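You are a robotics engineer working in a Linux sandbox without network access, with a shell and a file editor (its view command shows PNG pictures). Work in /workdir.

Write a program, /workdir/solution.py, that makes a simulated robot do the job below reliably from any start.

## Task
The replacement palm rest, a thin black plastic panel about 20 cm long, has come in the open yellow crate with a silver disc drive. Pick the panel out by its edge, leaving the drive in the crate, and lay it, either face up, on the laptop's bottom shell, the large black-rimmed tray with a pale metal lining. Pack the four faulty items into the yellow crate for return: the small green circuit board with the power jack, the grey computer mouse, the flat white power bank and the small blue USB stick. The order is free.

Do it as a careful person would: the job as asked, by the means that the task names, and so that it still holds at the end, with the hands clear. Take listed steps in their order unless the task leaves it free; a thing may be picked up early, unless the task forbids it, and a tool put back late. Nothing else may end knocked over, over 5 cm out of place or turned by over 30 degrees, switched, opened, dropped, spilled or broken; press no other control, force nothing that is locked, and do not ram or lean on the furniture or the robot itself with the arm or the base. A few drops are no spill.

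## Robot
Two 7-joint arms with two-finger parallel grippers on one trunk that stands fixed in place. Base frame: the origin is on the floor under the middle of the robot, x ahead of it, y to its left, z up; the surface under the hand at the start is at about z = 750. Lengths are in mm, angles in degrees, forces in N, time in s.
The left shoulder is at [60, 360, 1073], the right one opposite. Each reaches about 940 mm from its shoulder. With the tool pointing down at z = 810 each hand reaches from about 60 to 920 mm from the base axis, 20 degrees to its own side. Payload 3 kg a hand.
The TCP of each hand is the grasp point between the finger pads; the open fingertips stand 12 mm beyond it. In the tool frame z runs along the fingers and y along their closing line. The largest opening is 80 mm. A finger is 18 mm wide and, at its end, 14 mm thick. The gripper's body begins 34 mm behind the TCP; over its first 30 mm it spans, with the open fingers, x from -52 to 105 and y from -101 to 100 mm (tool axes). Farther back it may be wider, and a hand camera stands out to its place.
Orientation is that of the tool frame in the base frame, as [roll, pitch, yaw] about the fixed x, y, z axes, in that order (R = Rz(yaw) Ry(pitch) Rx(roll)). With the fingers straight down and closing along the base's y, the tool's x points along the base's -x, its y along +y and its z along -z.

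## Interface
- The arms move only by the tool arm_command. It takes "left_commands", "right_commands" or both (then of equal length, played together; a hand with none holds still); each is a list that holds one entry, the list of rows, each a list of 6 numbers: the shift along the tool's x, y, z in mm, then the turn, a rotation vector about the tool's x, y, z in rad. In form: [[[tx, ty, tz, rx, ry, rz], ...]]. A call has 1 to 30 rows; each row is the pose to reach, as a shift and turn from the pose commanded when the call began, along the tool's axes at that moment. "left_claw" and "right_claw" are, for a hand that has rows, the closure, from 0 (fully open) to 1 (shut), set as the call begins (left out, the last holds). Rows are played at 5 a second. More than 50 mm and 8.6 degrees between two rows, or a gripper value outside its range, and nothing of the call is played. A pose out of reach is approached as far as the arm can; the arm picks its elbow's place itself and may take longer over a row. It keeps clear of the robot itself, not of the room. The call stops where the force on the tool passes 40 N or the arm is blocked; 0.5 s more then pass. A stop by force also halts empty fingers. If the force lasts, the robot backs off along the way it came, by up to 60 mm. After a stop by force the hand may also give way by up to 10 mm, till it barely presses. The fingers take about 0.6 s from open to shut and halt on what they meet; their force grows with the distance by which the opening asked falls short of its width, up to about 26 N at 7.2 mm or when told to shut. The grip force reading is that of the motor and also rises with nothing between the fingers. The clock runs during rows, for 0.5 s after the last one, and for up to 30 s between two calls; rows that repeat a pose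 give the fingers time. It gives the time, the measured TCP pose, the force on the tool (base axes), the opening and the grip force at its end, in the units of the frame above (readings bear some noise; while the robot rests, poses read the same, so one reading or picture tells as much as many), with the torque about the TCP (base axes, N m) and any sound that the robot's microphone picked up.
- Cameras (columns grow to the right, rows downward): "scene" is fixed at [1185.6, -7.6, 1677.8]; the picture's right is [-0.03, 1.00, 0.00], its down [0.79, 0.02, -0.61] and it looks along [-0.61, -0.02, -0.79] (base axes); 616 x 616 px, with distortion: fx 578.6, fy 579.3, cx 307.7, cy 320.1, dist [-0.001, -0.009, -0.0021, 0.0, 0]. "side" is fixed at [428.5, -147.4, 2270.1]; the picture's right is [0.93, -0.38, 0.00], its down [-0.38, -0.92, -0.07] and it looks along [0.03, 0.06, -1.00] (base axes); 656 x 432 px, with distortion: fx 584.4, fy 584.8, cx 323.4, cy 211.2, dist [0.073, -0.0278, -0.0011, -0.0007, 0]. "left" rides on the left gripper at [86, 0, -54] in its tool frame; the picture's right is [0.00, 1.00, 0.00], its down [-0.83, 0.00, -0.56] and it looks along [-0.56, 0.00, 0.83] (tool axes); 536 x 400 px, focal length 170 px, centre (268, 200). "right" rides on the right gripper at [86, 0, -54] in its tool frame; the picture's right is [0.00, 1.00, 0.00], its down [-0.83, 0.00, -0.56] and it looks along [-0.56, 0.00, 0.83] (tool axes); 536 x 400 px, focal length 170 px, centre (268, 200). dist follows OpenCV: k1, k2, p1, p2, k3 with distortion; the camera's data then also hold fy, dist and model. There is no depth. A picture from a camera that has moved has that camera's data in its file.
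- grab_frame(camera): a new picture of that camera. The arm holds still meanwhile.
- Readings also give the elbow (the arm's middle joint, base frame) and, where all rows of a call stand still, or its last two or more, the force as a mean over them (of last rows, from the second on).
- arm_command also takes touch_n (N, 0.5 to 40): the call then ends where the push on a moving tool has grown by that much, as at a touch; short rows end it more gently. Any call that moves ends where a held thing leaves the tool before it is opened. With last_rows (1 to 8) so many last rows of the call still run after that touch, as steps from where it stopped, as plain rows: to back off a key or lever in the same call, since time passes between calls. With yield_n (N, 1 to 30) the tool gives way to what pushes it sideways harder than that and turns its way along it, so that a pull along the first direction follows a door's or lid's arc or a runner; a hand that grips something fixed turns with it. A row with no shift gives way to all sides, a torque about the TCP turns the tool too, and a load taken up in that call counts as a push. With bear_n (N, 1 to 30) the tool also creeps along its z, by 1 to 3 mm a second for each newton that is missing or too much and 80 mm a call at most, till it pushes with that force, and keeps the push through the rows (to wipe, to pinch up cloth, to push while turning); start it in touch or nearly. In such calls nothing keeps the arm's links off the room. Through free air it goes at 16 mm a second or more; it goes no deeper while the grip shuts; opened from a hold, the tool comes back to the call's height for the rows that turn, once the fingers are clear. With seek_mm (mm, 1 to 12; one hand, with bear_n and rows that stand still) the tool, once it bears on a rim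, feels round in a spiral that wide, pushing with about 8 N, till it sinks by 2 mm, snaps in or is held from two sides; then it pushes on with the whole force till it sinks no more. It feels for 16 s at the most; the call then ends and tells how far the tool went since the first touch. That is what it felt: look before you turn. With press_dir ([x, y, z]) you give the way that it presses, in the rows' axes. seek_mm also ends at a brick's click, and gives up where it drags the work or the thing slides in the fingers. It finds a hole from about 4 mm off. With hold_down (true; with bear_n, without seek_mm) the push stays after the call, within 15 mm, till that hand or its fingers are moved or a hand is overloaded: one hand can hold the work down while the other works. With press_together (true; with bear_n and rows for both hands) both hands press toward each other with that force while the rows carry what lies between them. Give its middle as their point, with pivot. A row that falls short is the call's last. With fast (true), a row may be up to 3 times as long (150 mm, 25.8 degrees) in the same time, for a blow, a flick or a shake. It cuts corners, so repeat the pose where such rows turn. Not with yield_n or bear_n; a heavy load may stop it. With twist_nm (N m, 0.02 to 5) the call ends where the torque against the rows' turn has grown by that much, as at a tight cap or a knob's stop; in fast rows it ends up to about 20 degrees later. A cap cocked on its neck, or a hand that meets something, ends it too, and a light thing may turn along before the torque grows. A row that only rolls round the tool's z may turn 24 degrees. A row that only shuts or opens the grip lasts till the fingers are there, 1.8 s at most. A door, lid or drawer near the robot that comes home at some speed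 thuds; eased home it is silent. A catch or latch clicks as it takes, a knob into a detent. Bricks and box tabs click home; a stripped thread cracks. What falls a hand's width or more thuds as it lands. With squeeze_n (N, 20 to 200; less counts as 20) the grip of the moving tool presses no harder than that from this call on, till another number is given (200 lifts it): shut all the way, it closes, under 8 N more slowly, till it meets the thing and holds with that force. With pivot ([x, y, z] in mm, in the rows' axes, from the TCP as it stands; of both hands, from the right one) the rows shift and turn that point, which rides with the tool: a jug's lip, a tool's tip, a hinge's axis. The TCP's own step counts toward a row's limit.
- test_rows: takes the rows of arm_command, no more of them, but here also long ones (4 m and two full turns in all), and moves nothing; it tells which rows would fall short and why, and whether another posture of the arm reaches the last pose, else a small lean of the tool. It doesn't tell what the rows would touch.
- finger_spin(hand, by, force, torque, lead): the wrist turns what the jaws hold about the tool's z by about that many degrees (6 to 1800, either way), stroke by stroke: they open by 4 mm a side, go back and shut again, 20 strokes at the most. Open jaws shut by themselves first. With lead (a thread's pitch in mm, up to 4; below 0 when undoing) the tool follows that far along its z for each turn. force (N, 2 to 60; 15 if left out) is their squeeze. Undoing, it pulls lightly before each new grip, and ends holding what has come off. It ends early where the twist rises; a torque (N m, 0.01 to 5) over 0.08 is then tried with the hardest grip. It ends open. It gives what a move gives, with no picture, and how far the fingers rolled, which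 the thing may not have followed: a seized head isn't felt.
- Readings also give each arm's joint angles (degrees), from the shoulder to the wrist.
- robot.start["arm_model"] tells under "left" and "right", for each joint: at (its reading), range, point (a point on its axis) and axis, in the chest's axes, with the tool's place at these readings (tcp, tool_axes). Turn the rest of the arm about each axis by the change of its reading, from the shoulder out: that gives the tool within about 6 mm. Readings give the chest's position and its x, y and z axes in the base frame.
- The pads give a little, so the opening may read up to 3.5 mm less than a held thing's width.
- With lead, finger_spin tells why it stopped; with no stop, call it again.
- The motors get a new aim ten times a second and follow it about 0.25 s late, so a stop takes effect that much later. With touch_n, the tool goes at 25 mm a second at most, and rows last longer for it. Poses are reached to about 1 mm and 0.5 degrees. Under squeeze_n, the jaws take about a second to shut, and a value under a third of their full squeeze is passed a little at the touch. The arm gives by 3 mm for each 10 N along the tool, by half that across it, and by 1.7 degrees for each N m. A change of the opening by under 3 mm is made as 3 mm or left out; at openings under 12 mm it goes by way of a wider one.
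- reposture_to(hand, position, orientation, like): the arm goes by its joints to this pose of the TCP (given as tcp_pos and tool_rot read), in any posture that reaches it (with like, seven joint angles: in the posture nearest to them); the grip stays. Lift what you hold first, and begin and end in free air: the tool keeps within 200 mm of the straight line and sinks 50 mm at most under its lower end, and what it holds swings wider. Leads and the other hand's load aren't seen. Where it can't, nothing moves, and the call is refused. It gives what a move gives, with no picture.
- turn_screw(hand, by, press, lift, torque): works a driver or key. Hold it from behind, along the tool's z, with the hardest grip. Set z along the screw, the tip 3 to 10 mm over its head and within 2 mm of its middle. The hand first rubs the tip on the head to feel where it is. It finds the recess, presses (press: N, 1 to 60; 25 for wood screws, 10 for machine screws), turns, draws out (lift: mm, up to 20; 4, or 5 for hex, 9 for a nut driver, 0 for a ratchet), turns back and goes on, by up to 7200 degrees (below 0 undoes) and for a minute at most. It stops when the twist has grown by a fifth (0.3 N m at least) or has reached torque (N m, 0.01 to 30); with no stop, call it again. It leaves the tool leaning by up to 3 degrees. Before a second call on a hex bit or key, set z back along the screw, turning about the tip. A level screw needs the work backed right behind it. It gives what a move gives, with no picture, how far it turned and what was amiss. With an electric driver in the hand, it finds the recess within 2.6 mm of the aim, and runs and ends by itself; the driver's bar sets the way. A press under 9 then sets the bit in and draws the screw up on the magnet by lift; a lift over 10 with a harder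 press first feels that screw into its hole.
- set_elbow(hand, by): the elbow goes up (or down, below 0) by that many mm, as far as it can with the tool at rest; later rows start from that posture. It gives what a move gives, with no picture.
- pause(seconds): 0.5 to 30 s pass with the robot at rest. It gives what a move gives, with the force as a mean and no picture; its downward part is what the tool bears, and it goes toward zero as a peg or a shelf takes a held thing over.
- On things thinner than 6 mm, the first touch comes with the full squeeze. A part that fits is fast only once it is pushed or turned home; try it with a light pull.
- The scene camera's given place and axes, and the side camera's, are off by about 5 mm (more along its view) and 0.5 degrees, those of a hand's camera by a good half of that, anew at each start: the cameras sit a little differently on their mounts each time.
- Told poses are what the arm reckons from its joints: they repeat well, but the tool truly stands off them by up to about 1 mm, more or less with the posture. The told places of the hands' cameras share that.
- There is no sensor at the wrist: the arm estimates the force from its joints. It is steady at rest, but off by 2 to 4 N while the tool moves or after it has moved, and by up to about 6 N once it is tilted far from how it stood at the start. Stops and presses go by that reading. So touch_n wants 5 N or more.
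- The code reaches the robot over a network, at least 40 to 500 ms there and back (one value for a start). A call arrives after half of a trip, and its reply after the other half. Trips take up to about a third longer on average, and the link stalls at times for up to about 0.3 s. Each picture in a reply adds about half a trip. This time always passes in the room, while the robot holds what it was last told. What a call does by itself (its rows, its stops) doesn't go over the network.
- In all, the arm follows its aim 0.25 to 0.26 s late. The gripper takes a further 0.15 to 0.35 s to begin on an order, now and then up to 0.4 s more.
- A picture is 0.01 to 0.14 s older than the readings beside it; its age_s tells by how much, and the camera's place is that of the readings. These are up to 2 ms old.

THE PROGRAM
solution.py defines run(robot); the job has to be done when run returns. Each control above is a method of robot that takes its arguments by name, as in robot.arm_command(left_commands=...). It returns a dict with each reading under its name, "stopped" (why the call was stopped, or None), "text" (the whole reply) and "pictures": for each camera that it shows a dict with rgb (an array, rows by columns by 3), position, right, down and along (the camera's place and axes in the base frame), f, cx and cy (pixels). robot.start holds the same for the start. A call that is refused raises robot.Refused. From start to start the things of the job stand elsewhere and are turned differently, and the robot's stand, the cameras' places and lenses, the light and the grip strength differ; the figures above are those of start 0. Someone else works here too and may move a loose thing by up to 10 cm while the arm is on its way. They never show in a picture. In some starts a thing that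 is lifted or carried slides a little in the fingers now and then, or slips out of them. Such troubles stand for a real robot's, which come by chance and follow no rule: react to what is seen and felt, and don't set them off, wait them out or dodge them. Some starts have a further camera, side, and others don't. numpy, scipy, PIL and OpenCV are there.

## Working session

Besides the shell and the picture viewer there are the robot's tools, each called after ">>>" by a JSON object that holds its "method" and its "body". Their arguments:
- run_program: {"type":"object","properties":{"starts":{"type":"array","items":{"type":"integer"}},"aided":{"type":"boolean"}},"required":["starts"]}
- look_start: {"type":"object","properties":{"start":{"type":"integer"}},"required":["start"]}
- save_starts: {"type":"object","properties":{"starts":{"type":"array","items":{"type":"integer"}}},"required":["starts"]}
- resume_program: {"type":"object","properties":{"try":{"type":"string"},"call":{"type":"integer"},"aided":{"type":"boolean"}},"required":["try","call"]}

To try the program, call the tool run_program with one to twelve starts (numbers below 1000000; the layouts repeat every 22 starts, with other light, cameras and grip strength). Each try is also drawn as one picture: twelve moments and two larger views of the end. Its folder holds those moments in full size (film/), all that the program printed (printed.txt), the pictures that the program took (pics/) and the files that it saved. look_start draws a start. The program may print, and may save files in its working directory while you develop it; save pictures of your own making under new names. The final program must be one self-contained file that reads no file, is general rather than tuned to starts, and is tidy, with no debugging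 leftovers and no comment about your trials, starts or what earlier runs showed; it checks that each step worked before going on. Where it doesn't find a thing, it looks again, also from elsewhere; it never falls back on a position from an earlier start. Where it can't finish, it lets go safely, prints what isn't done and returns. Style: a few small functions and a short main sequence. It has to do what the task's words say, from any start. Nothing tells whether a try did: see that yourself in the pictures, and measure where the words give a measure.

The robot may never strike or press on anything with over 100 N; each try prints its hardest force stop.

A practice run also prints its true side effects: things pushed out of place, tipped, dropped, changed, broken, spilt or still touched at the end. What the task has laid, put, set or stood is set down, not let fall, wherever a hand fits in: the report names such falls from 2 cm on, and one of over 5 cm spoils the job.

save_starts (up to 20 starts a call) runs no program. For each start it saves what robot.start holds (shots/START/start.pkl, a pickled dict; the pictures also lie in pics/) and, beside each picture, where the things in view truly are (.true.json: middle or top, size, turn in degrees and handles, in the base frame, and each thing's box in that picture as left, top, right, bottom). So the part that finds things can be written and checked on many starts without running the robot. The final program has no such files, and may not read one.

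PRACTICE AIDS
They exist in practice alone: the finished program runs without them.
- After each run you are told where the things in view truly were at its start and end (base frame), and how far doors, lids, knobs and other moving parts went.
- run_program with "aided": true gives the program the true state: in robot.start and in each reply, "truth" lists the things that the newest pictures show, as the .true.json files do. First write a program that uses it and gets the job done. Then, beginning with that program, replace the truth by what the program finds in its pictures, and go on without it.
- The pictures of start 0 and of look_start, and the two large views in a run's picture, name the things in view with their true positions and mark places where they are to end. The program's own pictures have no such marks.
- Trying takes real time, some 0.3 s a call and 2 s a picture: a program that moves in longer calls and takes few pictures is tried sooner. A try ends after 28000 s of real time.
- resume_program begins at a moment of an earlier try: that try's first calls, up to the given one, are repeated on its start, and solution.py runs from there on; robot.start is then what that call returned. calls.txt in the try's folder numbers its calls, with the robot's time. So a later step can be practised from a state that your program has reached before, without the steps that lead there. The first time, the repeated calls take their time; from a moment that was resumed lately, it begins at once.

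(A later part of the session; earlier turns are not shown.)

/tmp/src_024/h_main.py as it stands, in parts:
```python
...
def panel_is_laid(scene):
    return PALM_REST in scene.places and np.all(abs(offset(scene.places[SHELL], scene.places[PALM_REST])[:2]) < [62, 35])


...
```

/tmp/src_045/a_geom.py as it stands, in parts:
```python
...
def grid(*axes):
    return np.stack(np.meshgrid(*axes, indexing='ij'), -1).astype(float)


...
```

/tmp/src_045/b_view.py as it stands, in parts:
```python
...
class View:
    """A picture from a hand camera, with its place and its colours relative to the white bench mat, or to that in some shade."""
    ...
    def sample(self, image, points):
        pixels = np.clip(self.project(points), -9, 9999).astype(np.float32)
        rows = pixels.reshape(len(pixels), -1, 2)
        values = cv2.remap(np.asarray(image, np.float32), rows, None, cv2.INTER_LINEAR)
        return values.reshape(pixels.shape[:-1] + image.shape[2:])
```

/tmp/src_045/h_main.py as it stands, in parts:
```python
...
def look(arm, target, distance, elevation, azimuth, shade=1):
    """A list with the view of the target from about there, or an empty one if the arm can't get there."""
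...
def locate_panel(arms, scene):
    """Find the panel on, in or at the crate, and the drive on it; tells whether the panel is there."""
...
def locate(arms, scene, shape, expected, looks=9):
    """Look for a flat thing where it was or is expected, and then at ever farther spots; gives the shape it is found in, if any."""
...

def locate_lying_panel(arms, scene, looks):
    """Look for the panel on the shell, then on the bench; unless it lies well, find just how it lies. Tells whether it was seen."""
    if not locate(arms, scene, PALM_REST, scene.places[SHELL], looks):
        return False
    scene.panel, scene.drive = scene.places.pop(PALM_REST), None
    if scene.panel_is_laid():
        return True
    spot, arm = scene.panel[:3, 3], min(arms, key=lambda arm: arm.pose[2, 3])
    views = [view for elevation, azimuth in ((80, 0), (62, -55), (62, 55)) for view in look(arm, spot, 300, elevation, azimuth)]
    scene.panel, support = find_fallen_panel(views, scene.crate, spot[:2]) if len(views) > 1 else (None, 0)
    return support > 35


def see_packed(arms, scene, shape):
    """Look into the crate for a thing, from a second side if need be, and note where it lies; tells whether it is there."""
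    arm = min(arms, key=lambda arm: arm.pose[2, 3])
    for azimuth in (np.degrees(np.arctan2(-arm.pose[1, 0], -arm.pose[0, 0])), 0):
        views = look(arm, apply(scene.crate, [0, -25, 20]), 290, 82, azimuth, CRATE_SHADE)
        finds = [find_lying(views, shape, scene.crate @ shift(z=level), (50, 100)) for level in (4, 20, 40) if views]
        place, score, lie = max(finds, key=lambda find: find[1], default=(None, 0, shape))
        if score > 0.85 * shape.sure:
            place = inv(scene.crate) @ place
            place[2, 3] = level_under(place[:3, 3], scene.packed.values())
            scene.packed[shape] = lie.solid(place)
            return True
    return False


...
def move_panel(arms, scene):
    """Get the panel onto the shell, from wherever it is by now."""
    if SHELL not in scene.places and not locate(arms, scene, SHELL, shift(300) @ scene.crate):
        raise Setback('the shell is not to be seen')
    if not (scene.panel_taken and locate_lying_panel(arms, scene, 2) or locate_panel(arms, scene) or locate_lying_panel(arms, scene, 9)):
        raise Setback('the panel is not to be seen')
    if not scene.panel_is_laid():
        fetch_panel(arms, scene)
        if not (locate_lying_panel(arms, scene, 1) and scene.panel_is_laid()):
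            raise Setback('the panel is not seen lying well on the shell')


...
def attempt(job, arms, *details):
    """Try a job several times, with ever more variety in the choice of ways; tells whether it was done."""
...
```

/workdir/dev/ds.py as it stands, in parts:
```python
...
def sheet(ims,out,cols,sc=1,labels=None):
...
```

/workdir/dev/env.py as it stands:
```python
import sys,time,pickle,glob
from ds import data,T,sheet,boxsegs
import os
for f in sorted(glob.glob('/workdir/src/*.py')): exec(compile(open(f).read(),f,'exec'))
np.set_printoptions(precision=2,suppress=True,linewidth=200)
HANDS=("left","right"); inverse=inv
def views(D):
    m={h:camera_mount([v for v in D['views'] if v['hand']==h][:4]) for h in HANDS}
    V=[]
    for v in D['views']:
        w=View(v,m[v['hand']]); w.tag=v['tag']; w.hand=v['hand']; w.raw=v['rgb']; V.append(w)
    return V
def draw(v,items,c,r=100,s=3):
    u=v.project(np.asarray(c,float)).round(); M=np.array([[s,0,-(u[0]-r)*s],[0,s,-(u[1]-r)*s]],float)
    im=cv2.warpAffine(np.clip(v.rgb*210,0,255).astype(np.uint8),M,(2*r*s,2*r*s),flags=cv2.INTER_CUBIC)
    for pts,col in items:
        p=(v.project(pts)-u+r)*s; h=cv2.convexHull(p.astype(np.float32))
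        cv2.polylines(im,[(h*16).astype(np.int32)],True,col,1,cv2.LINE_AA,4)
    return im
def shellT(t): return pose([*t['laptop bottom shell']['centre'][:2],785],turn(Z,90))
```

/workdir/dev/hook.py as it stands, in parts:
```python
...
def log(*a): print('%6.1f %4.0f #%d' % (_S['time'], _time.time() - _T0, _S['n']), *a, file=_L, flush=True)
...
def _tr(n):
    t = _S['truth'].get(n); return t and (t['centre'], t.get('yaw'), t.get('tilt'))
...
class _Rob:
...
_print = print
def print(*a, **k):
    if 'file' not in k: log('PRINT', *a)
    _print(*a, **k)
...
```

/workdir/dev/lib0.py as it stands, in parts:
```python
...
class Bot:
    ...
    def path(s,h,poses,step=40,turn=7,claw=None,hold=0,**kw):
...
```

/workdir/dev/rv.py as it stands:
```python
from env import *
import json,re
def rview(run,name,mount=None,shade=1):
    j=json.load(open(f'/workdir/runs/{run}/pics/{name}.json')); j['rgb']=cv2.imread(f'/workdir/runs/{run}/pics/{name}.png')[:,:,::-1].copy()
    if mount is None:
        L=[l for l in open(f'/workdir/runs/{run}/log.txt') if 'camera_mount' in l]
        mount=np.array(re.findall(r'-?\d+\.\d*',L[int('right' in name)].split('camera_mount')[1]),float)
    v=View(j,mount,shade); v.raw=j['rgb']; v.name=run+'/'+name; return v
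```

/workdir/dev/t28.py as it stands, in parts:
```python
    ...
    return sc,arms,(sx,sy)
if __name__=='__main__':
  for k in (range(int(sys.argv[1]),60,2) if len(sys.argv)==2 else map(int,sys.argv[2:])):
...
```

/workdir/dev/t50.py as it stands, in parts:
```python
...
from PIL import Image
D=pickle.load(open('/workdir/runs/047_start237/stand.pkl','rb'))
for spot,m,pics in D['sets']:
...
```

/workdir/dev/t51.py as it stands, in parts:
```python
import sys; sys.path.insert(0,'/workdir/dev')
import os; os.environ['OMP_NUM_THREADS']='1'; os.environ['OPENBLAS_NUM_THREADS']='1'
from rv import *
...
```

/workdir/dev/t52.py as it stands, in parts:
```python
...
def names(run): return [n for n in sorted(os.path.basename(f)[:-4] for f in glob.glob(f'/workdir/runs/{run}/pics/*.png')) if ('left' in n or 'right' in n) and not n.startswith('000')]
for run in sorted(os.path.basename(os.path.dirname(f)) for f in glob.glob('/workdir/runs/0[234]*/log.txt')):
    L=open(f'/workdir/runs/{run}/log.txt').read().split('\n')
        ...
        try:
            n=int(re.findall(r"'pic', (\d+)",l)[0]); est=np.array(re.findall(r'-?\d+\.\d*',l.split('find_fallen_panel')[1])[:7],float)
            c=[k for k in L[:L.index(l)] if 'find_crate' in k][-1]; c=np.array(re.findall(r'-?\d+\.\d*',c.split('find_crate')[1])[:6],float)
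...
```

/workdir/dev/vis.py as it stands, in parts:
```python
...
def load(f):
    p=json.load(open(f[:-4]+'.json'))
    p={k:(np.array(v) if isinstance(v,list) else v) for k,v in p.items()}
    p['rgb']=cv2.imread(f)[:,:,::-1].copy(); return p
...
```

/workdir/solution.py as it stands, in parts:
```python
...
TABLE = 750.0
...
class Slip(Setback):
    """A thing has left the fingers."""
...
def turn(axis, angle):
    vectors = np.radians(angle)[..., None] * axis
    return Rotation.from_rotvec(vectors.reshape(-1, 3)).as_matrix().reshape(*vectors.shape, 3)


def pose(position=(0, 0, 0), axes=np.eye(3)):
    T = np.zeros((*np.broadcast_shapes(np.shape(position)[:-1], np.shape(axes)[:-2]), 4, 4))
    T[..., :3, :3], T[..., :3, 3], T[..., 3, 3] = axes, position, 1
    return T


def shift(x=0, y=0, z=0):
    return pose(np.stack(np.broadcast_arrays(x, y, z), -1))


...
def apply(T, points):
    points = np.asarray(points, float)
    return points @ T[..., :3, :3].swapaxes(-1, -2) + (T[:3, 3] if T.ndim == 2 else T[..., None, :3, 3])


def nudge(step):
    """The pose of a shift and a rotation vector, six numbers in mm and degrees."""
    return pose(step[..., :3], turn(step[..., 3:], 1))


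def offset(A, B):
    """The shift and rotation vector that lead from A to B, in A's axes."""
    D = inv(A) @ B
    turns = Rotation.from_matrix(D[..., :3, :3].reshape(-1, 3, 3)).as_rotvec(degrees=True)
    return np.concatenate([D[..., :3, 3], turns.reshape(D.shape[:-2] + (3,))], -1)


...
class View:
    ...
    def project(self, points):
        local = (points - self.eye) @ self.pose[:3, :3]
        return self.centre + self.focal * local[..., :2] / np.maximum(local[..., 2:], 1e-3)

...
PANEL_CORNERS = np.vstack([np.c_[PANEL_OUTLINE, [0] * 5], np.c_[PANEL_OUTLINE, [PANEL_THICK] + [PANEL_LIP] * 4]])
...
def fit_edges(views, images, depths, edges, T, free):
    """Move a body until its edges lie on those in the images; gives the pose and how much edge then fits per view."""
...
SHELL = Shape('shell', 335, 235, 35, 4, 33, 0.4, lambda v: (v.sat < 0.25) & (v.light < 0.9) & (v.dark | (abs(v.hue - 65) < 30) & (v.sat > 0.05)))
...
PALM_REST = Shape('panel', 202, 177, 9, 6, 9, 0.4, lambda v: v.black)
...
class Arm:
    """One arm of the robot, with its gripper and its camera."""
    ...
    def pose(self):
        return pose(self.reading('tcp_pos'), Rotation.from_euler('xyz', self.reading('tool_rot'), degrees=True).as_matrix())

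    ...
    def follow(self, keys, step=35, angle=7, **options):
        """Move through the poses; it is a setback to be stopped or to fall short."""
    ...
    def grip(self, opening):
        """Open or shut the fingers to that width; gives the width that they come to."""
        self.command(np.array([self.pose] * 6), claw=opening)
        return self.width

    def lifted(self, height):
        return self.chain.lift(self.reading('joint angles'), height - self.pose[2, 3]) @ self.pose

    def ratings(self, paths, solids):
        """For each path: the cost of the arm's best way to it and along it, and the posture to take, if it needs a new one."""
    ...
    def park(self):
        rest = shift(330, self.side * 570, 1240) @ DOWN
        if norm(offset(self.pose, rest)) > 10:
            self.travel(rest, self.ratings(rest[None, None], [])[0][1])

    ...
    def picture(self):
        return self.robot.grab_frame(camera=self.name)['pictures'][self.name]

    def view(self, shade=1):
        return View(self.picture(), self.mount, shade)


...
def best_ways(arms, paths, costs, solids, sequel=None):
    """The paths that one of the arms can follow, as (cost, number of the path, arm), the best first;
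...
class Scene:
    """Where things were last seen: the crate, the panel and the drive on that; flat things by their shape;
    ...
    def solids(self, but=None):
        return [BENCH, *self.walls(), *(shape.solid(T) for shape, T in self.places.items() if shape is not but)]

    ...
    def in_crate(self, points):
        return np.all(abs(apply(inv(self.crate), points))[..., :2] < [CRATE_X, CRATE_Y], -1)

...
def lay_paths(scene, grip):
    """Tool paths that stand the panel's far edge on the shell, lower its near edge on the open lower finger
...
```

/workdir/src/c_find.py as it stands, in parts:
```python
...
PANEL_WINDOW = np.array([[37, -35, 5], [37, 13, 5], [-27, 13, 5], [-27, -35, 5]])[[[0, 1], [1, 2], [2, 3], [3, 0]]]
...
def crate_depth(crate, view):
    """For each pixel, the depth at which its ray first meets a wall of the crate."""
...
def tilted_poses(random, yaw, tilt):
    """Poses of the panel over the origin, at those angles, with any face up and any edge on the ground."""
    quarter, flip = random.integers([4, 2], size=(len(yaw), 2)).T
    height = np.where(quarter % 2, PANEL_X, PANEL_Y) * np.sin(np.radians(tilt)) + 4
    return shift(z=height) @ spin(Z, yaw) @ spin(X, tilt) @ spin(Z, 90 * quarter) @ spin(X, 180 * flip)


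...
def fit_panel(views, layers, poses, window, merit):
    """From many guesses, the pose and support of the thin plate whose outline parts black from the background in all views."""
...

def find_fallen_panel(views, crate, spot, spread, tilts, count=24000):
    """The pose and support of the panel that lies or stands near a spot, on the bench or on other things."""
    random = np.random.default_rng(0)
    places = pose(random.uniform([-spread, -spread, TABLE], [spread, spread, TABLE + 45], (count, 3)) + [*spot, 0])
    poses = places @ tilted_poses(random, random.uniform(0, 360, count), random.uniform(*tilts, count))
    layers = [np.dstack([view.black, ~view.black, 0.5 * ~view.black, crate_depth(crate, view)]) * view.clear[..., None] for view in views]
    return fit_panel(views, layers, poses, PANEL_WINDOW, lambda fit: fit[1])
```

```bash
cd /workdir; python3 - <<'EOF'
p='src/c_find.py'; s=open(p).read()
old=s[s.index('def find_fallen_panel'):]
new='''def find_fallen_panel(views, crate, spot, count=24000):
    """The pose and support of the panel that lies or stands near a spot, on the bench or on other things."""
    random = np.random.default_rng(0)
    places = pose(random.uniform([-150, -150, TABLE], [150, 150, TABLE + 45], (count, 3)) + [*spot, 0])
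    poses = places @ tilted_poses(random, random.uniform(0, 360, count), random.uniform(0, 90, count))
    layers = [np.dstack([view.black, ~view.black, 0.5 * ~view.black, crate_depth(crate, view)]) * view.clear[..., None] for view in views]
    return fit_panel(views, layers, poses, PANEL_WINDOW, lambda fit: fit[1])
'''
open(p,'w').write(s.replace(old,new))

p='src/h_main.py'; s=open(p).read()
old=s[s.index('def locate_lying_panel'):s.index('def see_packed')]
new='''def locate_fallen_panel(arms, scene, spot):
    """Find just how the panel lies or stands near a spot outside the crate; tells whether it is there."""
    arm = min(arms, key=lambda arm: arm.pose[2, 3])
    views = [view for elevation, azimuth in ((80, 0), (62, -55), (62, 55)) for view in look(arm, spot, 300, elevation, azimuth)]
    panel, support = find_fallen_panel(views, scene.crate, spot[:2]) if len(views) > 1 else (None, 0)
    if support < 35 or scene.in_crate(panel[:3, 3]):
        return False
    scene.panel, scene.drive = panel, None
    return True


def locate_lying_panel(arms, scene, looks):
    """Look for the panel on the shell, then on the bench; unless it lies well, find just how it lies. Tells whether it was seen."""
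    if not locate(arms, scene, PALM_REST, scene.places[SHELL], looks):
        return False
    scene.panel, scene.drive = scene.places.pop(PALM_REST), None
    return scene.panel_is_laid() or locate_fallen_panel(arms, scene, scene.panel[:3, 3])


def seek_panel(arms, scene):
    """Look for the panel wherever it may be by now, the likeliest places first; tells whether it was seen."""
    if not scene.panel_taken:
        return locate_panel(arms, scene) or locate_lying_panel(arms, scene, 9)
    halfway = (scene.crate[:3, 3] + scene.places[SHELL][:3, 3]) / 2
    return (locate_lying_panel(arms, scene, 2) or locate_panel(arms, scene)
            or any(locate_fallen_panel(arms, scene, halfway + [0, aside, 60]) for aside in (0, 200, -200)) or locate_lying_panel(arms, scene, 9))


'''
s=s.replace(old,new)
s=s.replace("if not (scene.panel_taken and locate_lying_panel(arms, scene, 2) or locate_panel(arms, scene) or locate_lying_panel(arms, scene, 9)):","if not seek_panel(arms, scene):")
open(p,'w').write(s)
EOF
cat > dev/x_after.py <<'EOF'

def run(robot):
    robot = _Rob(robot)
    arms, scene = [Arm(robot, 'left'), Arm(robot, 'right')], Scene()
    arms[0].other, arms[1].other = arms[::-1]
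    for arm in arms: arm.park()
    robot.start = dict(robot.start, pictures={h: robot.grab_frame(camera=h)['pictures'][h] for h in ('left', 'right')})
    attempt(survey, arms, scene); scene.panel_taken = True
    _print(_tr('palm rest'))
    print(attempt(move_panel, arms, scene))
    for arm in arms: arm.park()
EOF
cat > dev/x_drop.py <<'EOF'

_lay = lay_panel
def lay_panel(arm, scene, grip):
    if _S.get('dropped'): return _lay(arm, scene, grip)
    _S['dropped'] = True
    paths, costs = lay_paths(scene, grip)
    n = best_ways([arm], paths, costs, scene.solids())[0][1]
    share = np.random.default_rng(int(scene.crate[0, 3] * 1000)).uniform(0.25, 0.95)
    target = paths[n][0]
    if arm.ratings(target[None, None], [])[0][1] is None:
        top = arm.lifted(target[2, 3]); arm.follow([top, top @ nudge(share * offset(top, target))])
    else:
        P = arm.pose; c = (P @ inv(grip))[:3, 3]
        arm.follow([pose(share * (scene.places[SHELL][:3, 3] - c) * [1, 1, 0]) @ P])
    _print('drop at', round(share, 2), (arm.pose @ inv(grip))[:3, 3], (arm.pose @ inv(grip))[2, 2].round(2))
    arm.grip(80); arm.follow([arm.pose @ shift(z=-50)]); arm.grip(80); arm.picture()
    _print('fell to', _tr('palm rest'))
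    raise Slip('test drop')

def run(robot):
    robot = _Rob(robot)
    arms, scene = [Arm(robot, 'left'), Arm(robot, 'right')], Scene()
    arms[0].other, arms[1].other = arms[::-1]
    try:
        attempt(survey, arms, scene)
        print(attempt(move_panel, arms, scene))
        for arm in arms: arm.park()
    except Exception: log(_tb.format_exc()); _print(_tb.format_exc()[-600:])
EOF
./mk src/*.py dev/hook.py dev/x_after.py; python3 -m py_compile solution.py && echo ok
```

```text
ok
```

>>> {"method": "resume_program", "body": {"try": "046_start237", "call": 48, "aided": true}}

```text
start 237: the program ran to its end; ended at 435 s after 162 calls; force stops 0; side effects: none; picture: runs/048_start237/film.png
truly, at the start (base frame, mm): palm rest middle [360.0, -100.0, 881.0], turned -180.0 degrees; laptop bottom shell middle [731.0, -67.0, 775.0], turned 90.0 degrees; power bank middle [421.0, 464.0, 757.0], turned 20.0 degrees; parts bin middle [381.0, -57.0, 812.0], turned 26.0 degrees; power jack board middle [416.0, 149.0, 757.0], turned 172.0 degrees; computer mouse middle [357.0, -383.0, 769.0], turned -110.0 degrees; usb stick middle [323.0, 130.0, 754.0], turned 40.0 degrees; disc drive middle [356.0, -108.0, 890.0], turned -173.0 degrees; tweezers leg middle [552.0, 203.0, 754.0], turned to -0.0 degrees (shut 0.0, open 6.0); tweezers middle [558.0, 206.0, 754.0], turned 90.0 degrees; disc drive tray middle [352.0, -119.0, 889.0], slid to 0.0 (shut 0.0, open 95.0); steel parts dish middle [630.0, 250.0, 759.0], turned 86.0 degrees; soldering iron cord middle [732.0, -327.0, 777.0]; small plastic cup middle [600.0, 430.0, 772.0], turned 90.0 degrees; laptop display middle [746.0, -81.0, 758.0], turned 90.0 degrees
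truly, at the end (base frame, mm): palm rest middle [730.0, -53.0, 785.0], turned 91.0 degrees; laptop bottom shell middle [731.0, -67.0, 775.0], turned 90.0 degrees; power bank middle [421.0, 464.0, 757.0], turned 20.0 degrees; parts bin middle [374.0, -60.0, 812.0], turned 26.0 degrees; power jack board middle [416.0, 149.0, 757.0], turned 172.0 degrees; computer mouse middle [357.0, -383.0, 769.0], turned -110.0 degrees; usb stick middle [323.0, 130.0, 754.0], turned 40.0 degrees
truly, parts that move: tweezers leg turns from 0 (shut) to 6 (open) degrees: -0 at the start, -0 to -0 on the way, -0 at the end; disc drive tray slides from 0 (shut) to 95 (open) mm: 0 at the start, 0 to 0 on the way, 0 at the end; multimeter dial turns from 0 (shut) to 120 (open) degrees: 0 at the start, 0 to 0 on the way, 0 at the end; bit case lid turns from 0 (shut) to 180 (open) degrees: 180 at the start, 180 to 180 on the way, 180 at the end; bench socket switch turns from -14 (shut) to 14 (open) degrees: -14 at the start, -14 to -14 on the way, -14 at the end; fan rotor turns from 0 (shut) to 360 (open) degrees: 0 at the start, 0 to 0 on the way, 0 at the end; hinge leaf turns from 0 (shut) to 175 (open) degrees: -0 at the start, -0 to -0 on the way, -0 at the end
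([555.0, -64.0, 839.0], 175.0, 90)
Setback: the panel is not to be seen
True
```

```bash
cd /workdir; dev/lg 048_start237 | grep -v -e ' arm [lr] ' -e ' rep [lr] ' | cut -c1-170 | sed -n 9,60p
```

```text
 143.4 58 #20 find_shape ('drive', ([ 337.2, -357.4, 750. , 180. ]), 0.29, ([375, -67, 760], -154, 0), 'pic', 8)
 151.1 69 #22 find_flat_panel (([ 566., -181., 750., 78.]), 0.09, ([555, -64, 839], 175, 90), 'pic', 9)
 153.8 74 #25 find_flat_panel (([546., -71., 750., 99.]), 0.14, ([555, -64, 839], 175, 90), 'pic', 10)
 183.4 117 #44 find_crate (([374. , -59.7, 750. , 0. , 0. , 25.5]), (40.9), ([374, -60, 812], 26, 0))
 183.4 118 #44 find_panel (([562. , -77.3, 825.2, 33.7, -4.8, 118.7]), (13.2), ([555, -64, 839], 175, 90))
 203.8 154 #52 find_panel (([562.8, -78.5, 823.8, 33.8, -5. , 118.6]), (12.5), ([555, -64, 839], 175, 90))
 221.6 184 #60 find_fallen_panel (([ 564.1, -86.6, 834.7, -117.7, -11.9, 107.8]), (22.8), ([555, -64, 839], 175, 90), 'pic', 21)
 233.1 204 #67 find_fallen_panel (([691.1, 20.9, 790.6, 23.9, -1.9, -89.9]), (30.4), ([555, -64, 839], 175, 90), 'pic', 24)
 245.1 226 #74 find_fallen_panel (([ 586.9, -125.3, 827.1, 66.1, 10.5, 80.1]), (32.3), ([555, -64, 839], 175, 90), 'pic', 27)
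 249.0 232 #76 find_flat_panel (([ 569., -160., 750., 84.]), 0.1, ([555, -64, 839], 175, 90), 'pic', 28)
 251.7 238 #79 find_flat_panel (([546., -68., 750., 102.]), 0.14, ([555, -64, 839], 175, 90), 'pic', 29)
 262.5 253 #83 find_flat_panel (([531., -50., 750., 90.]), 0.03, ([555, -64, 839], 175, 90), 'pic', 30)
 272.2 270 #87 find_flat_panel (([220., -29., 779., 78.]), 0.16, ([555, -64, 839], 175, 90), 'pic', 31)
 283.4 289 #91 find_flat_panel (([220., 25., 779., 96.]), 0.16, ([555, -64, 839], 175, 90), 'pic', 32)
 293.5 302 #95 find_flat_panel (([ 789., -635., 750., 90.]), 0.02, ([555, -64, 839], 175, 90), 'pic', 33)
 296.5 307 #97 find_flat_panel (([ 220., -398., 750., 54.]), 0.16, ([555, -64, 839], 175, 90), 'pic', 34)
 304.7 320 #101 find_flat_panel (([507., 589., 750., 21.]), 0.03, ([555, -64, 839], 175, 90), 'pic', 35)
 308.3 325 #103 find_flat_panel (([220., 400., 779., 102.]), 0.14, ([555, -64, 839], 175, 90), 'pic', 36)
 308.3 325 #103 PRINT Setback: the panel is not to be seen
 317.1 339 #107 find_flat_panel (([ 569., -157., 750., 84.]), 0.1, ([555, -64, 839], 175, 90), 'pic', 37)
 319.9 344 #110 find_flat_panel (([543., -74., 750., 96.]), 0.12, ([555, -64, 839], 175, 90), 'pic', 38)
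 346.5 385 #127 find_crate (([374.3, -59.5, 750. , 0. , 0. , 25.4]), (42.5), ([374, -60, 812], 26, 0))
 346.5 387 #127 find_panel (([561.8, -80.2, 822.9, 36.2, -0.9, 118.3]), (13.5), ([555, -64, 839], 175, 90))
 367.5 420 #135 find_panel (([ 555.9, -64.5, 839.8, 166.2, -89.5, -177. ]), (32.2), ([555, -64, 839], 175, 90))
 385.6 448 #143 find_fallen_panel (([ 557.2, -64.9, 838.9, -179.5, -88.7, 168.6]), (47.3), ([555, -64, 839], 175, 90), 'pic', 49)
 385.6 452 #143 best_ways (447, 32, ((1.5), 0.3, 'right'))
 403.2 477 #149 INHAND palm rest [-0.1 2.2 77.3] tilt 92
 407.0 485 #150 take_panel (([77.5, 0. ]), ([-1., 0.]))
 413.9 501 #153 truth moved palm rest [732, -41, 1053] -> [734, -41, 879] 90.0 40
 416.8 507 #154 truth moved palm rest [734, -41, 879] -> [734, -40, 831] 90.0 40
 419.2 512 #155 truth moved palm rest [734, -40, 831] -> [734, -51, 816] 90.0 28
 422.4 518 #156 truth moved palm rest [734, -51, 816] -> [730, -53, 785] 91.0 2
 428.4 527 #160 find_flat_panel (([722., -58., 779., 0.]), 0.81, ([730, -53, 785], 91, 2), 'pic', 50)
 428.4 527 #160 PRINT True
```

```bash
cd /workdir; cp /tmp/final_045.py solution.py; cat > dev/t53.py <<'EOF'
import sys; sys.path.insert(0,'/workdir/dev')
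from rv import *
def names(run): return [n for n in sorted(os.path.basename(f)[:-4] for f in glob.glob(f'/workdir/runs/{run}/pics/*.png')) if ('left' in n or 'right' in n) and not n.startswith('000')]
run='048_start237'; N=names(run); print(len(N))
cr=pose([374,-60,750],turn(Z,25.5))
TRUE=pose([557,-64.9,838.9],Rotation.from_euler('xyz',[-179.5,-88.7,168.6],degrees=True).as_matrix())@shift(z=-6.5)
ims=[]
for n,spot in ((21,(553,-62)),(24,(553,138)),(27,(553,-262)),(49,(556,-64))):
    V=[rview(run,k) for k in N[n-3:n]]
    layers=[np.dstack([view.black, ~view.black, 0.5 * ~view.black, crate_depth(cr, view)]) * view.clear[..., None] for view in V]
    images, depths = [np.dstack([view.clear, np.sqrt(view.rgb)]) for view in V], [np.float32(layer[..., 3]) for layer in layers]
    T,s=fit_edges(V,images,depths,functools.partial(panel_edges,PANEL_WINDOW),TRUE,range(6))
    P,t=find_fallen_panel(V,cr,spot)
    print(n,'true',round(s,1),'found',apply(P,6.5*Z).round(),round(t,1))
    for v in V:
        im=np.clip(v.rgb*200,0,255).astype(np.uint8); im[v.black]=im[v.black]//2+np.uint8([0,0,100])
        for Q,col in ((TRUE,(0,255,0)),(P,(255,0,0))):
            h=cv2.convexHull(v.project(apply(Q,PANEL_CORNERS)).astype(np.float32)); cv2.polylines(im,[h.astype(np.int32)],True,col,1)
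        ims.append(im[:320,60:476])
sheet(ims[:9],'a',3)
EOF
python3 dev/t53.py
```

```text
50
21 true 46.7 found [557. -64. 839.] 46.7
24 true 36.7 found [691.  21. 790.] 30.3
27 true 38.6 found [ 581. -134.  840.] 32.3
49 true 47.1 found [557. -65. 839.] 47.2
```

View /workdir/v/a.png

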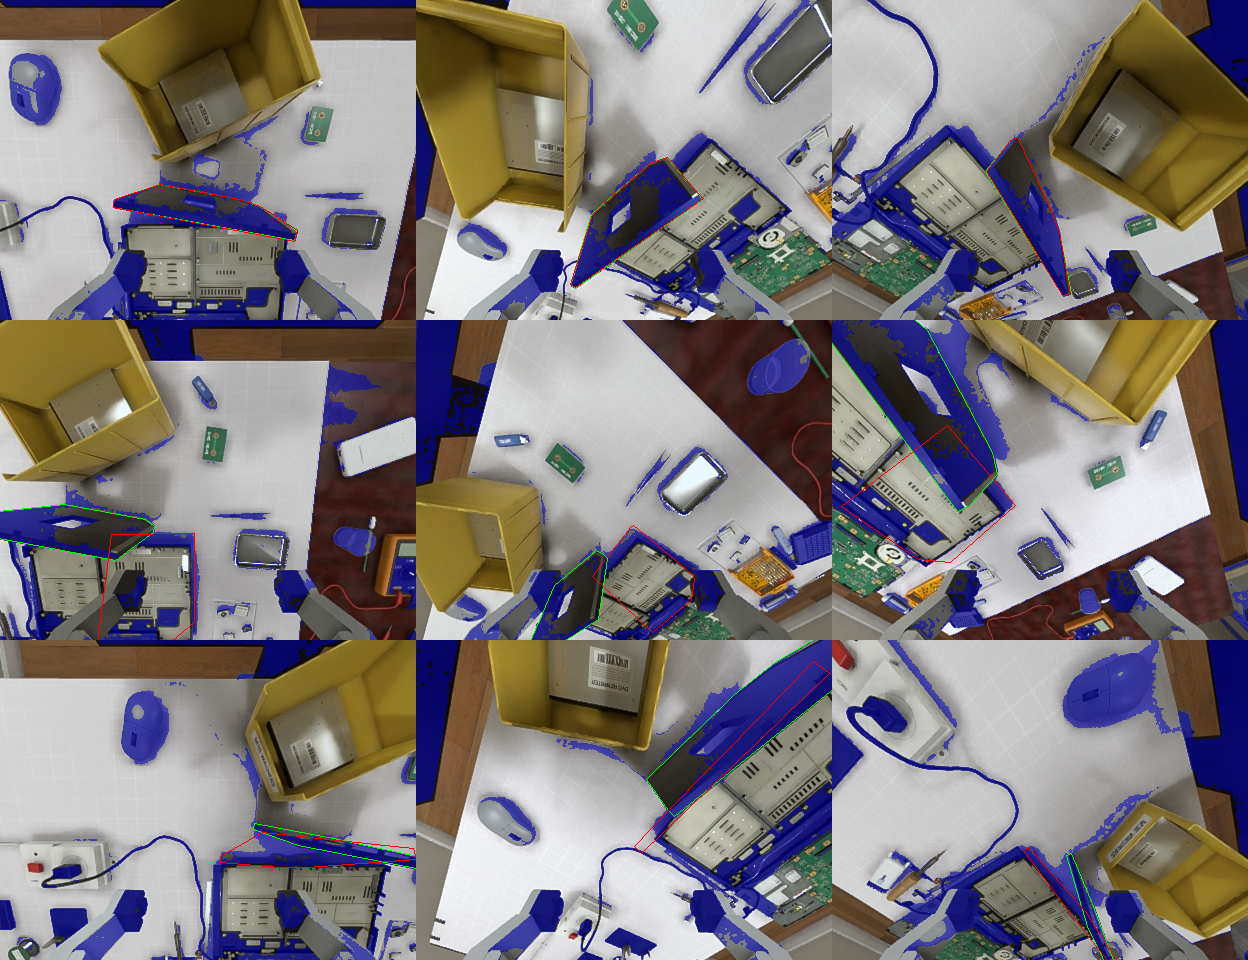

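```bash
cd /workdir; cat > dev/t54.py <<'EOF'
import sys; sys.path.insert(0,'/workdir/dev')
import os; os.environ['OMP_NUM_THREADS']='1'; os.environ['OPENBLAS_NUM_THREADS']='1'
from rv import *
from multiprocessing import Pool
def names(run): return [n for n in sorted(os.path.basename(f)[:-4] for f in glob.glob(f'/workdir/runs/{run}/pics/*.png')) if ('left' in n or 'right' in n) and not n.startswith('000')]
cases=[]
cr=pose([374,-60,750],turn(Z,25.5)); N=names('048_start237')
for n,spot in ((21,(553,-62)),(24,(553,138)),(27,(553,-262)),(49,(556,-64))):
    cases.append((f'048/{n}',[rview('048_start237',k) for k in N[n-3:n]],cr,spot,np.array([555,-64,839])))
D=pickle.load(open('/workdir/runs/047_start237/stand.pkl','rb'))
for i,(spot,m,pics) in enumerate(D['sets']): cases.append((f'047/{i}',[View(p,m) for p in pics],cr,spot[:2],np.array([555,-64,839])))
for run in sorted(os.path.basename(os.path.dirname(f)) for f in glob.glob('/workdir/runs/0[234]*/log.txt')):
    if run[:3] in ('047','048'): continue
    L=open(f'/workdir/runs/{run}/log.txt').read().split('\n')
    for l in [l for l in L if 'find_fallen_panel' in l][:1]:
        n=int(re.findall(r"'pic', (\d+)",l)[0]); est=np.array(re.findall(r'-?\d+\.\d*',l.split('find_fallen_panel')[1]),float)
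        c=[k for k in L[:L.index(l)] if 'find_crate' in k][-1]; c=np.array(re.findall(r'-?\d+\.\d*',c.split('find_crate')[1])[:6],float)
        cases.append((run,[rview(run,k) for k in names(run)[n-3:n]],pose(c[:3],turn(Z,c[5])),est[7:9]+[15,-10],est[7:10]))
FACE=grid([-60,60],[-75,-25,25,60],[5]).reshape(-1,3)
def variant(views,crate,spot,seed,mode,count=24000):
    random = np.random.default_rng(seed)
    places = pose(random.uniform([-150, -150, TABLE], [150, 150, TABLE + 45], (count, 3)) + [*spot, 0])
    poses = places @ tilted_poses(random, random.uniform(0, 360, count), random.uniform(0, 90, count))
    masks=[view.black if mode==0 else view.black|view.dark if mode==1 else view.black|(view.dark&(view.light<0.3)) for view in views]
    layers = [np.dstack([m, ~m, 0.5 * ~m, crate_depth(crate, view)]) * view.clear[..., None] for view,m in zip(views,masks)]
    def merit(fit):
        dark,pale=np.sum([view.sample(layer[...,:2],apply(fit[0],FACE)) for view,layer in zip(views,layers)],(0,1))
        return fit[1]*dark/(dark+pale+1e-9)
    fit=fit_panel(views, layers, poses, PANEL_WINDOW, merit)
    return fit[0],fit[1],merit(fit)
def job(i):
    cv2.setNumThreads(1)
    name,V,cr,spot,true=cases[i]; out=name.ljust(13)
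    for mode in (0,1,2):
        out+=' |'
        for seed in range(4):
            P,s,m=variant(V,cr,spot,seed,mode); e=norm(apply(P,6.5*Z)-true)
            out+=' %s%2.0f/%2.0f'%(' ' if e<5 else '~' if e<15 else 'X',s,m)
    return out
if __name__=='__main__':
  with Pool(2) as p:
    for r in p.imap(job,range(len(cases))): print(r,flush=True)
EOF
timeout 570 python3 dev/t54.py
```

```text
(no output)
```

```bash
cd /workdir; pkill -f t54.py; python3 - <<'EOF'
p='dev/t54.py'; s=open(p).read()
s=s[:s.index("if __name__")]+"for i in range(int(sys.argv[1]),len(cases),2): print(job(i),flush=True)\n"
open(p,'w').write(s)
EOF
(timeout 500 python3 dev/t54.py 0 > /tmp/o0 2>&1 & timeout 500 python3 dev/t54.py 1 > /tmp/o1 2>&1; wait); sort /tmp/o0 /tmp/o1
```

```text
025_start48   |  78/78  78/78  78/78  78/78 |  78/78  78/78  78/78  78/78 |  78/78  78/78  78/78  78/78
025_start49   |  73/73  73/73  74/74  73/73 |  74/74  74/74  74/74  74/74 |  73/73  73/73  74/74  73/73
025_start51   |  78/78  78/78  78/78  78/78 |  78/78  78/78  78/78  78/78 |  78/78  78/78  78/78  78/78
025_start54   |  65/65  65/65  65/65  65/65 | ~62/62  65/65  65/65  65/65 | ~61/61  65/65  65/65  63/63
028_start83   |  68/62  68/62  68/62  68/62 |  68/68  68/68  68/68  68/68 |  68/68  68/68  68/68  68/68
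041_start217  |  69/69  68/68  69/69  69/69 |  69/69  70/70 ~55/55  70/70 |  70/70  70/70  70/70  70/70
042_start176  |  66/66  66/66  66/66  66/66 |  66/66  66/66  66/66  66/66 |  66/66  66/66  66/66  66/66
044_start178  |  61/61  61/61  61/61  61/61 |  61/61  61/61  61/61  61/61 |  61/61  61/61  61/61  61/61
047/0         |  48/32  48/32 ~37/32  48/32 |  48/48  48/48  48/48  48/48 |  48/42  48/42  48/42  48/42
047/1         | X28/22  39/23 X30/20  43/26 |  43/43  43/43  43/43  43/43 |  43/41  43/41  43/41  43/41
047/2         |  52/28  52/28 X29/22 ~40/26 |  52/52  52/52  52/52  52/52 |  52/48  52/48  52/48  52/48
047/3         | ~25/22 X42/31 X42/32 X43/33 | ~45/44  45/45  44/44  45/45 | X42/37 ~45/39 ~45/39  43/37
048/21        |  47/26 X19/16 X25/20 X33/22 |  47/47  47/47  47/47  47/47 |  47/40  47/40  47/40  47/40
048/24        | X31/11 X14/ 9 X21/14 X23/10 | X19/19 X19/18 X19/19 X23/17 | X21/18 X18/18 X18/17 X17/17
048/27        | X31/29 X31/30 X30/30 X33/33 | ~33/32 ~33/32 X26/16 X25/16 | X24/21 X26/17 X29/29 X30/30
048/49        |  47/27 ~40/31 ~41/28  47/27 |  47/47  47/47  47/47  47/47 |  47/39  47/39  47/39  47/39
```

```bash
cd /workdir; python3 - <<'EOF'
p='src/c_find.py'; s=open(p).read()
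old=s[s.index('def find_fallen_panel'):]
new='''def find_fallen_panel(views, crate, spot, count=24000):
    """The pose and support of the panel that lies or stands near a spot; an outline counts as far as the face within it is black."""
    def merit(fit):
        face = apply(fit[0], grid([-60, 60], [-75, -25, 25, 60], [5]).reshape(-1, 3))
        black, pale = np.sum([view.sample(layer[..., :2], face) for view, layer in zip(views, layers)], (0, 1))
        return fit[1] * black / max(black + pale, 1)

    random, masks = np.random.default_rng(0), [view.black | view.dark for view in views]
    layers = [np.dstack([mask, ~mask, 0.5 * ~mask, crate_depth(crate, view)]) * view.clear[..., None] for view, mask in zip(views, masks)]
    places = pose(random.uniform([-150, -150, TABLE], [150, 150, TABLE + 45], (count, 3)) + [*spot, 0])
    poses = places @ tilted_poses(random, random.uniform(0, 360, count), random.uniform(0, 90, count))
    fit = fit_panel(views, layers, poses, PANEL_WINDOW, merit)
    return fit[0], merit(fit)
'''
open(p,'w').write(s.replace(old,new))
p='src/h_main.py'; s=open(p).read()
old=s[s.index("    halfway = "):s.index('def see_packed')]
new='''    halfway = (scene.crate[:3, 3] + scene.places[SHELL][:3, 3]) / 2 + 60 * Z
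    return (locate_lying_panel(arms, scene, 2) or locate_panel(arms, scene)
            or locate_fallen_panel(arms, scene, halfway) or locate_lying_panel(arms, scene, 9))


'''
open(p,'w').write(s.replace(old,new))
EOF
./mk src/*.py dev/hook.py dev/x_drop.py; python3 -m py_compile solution.py && echo ok
```

```text
ok
```

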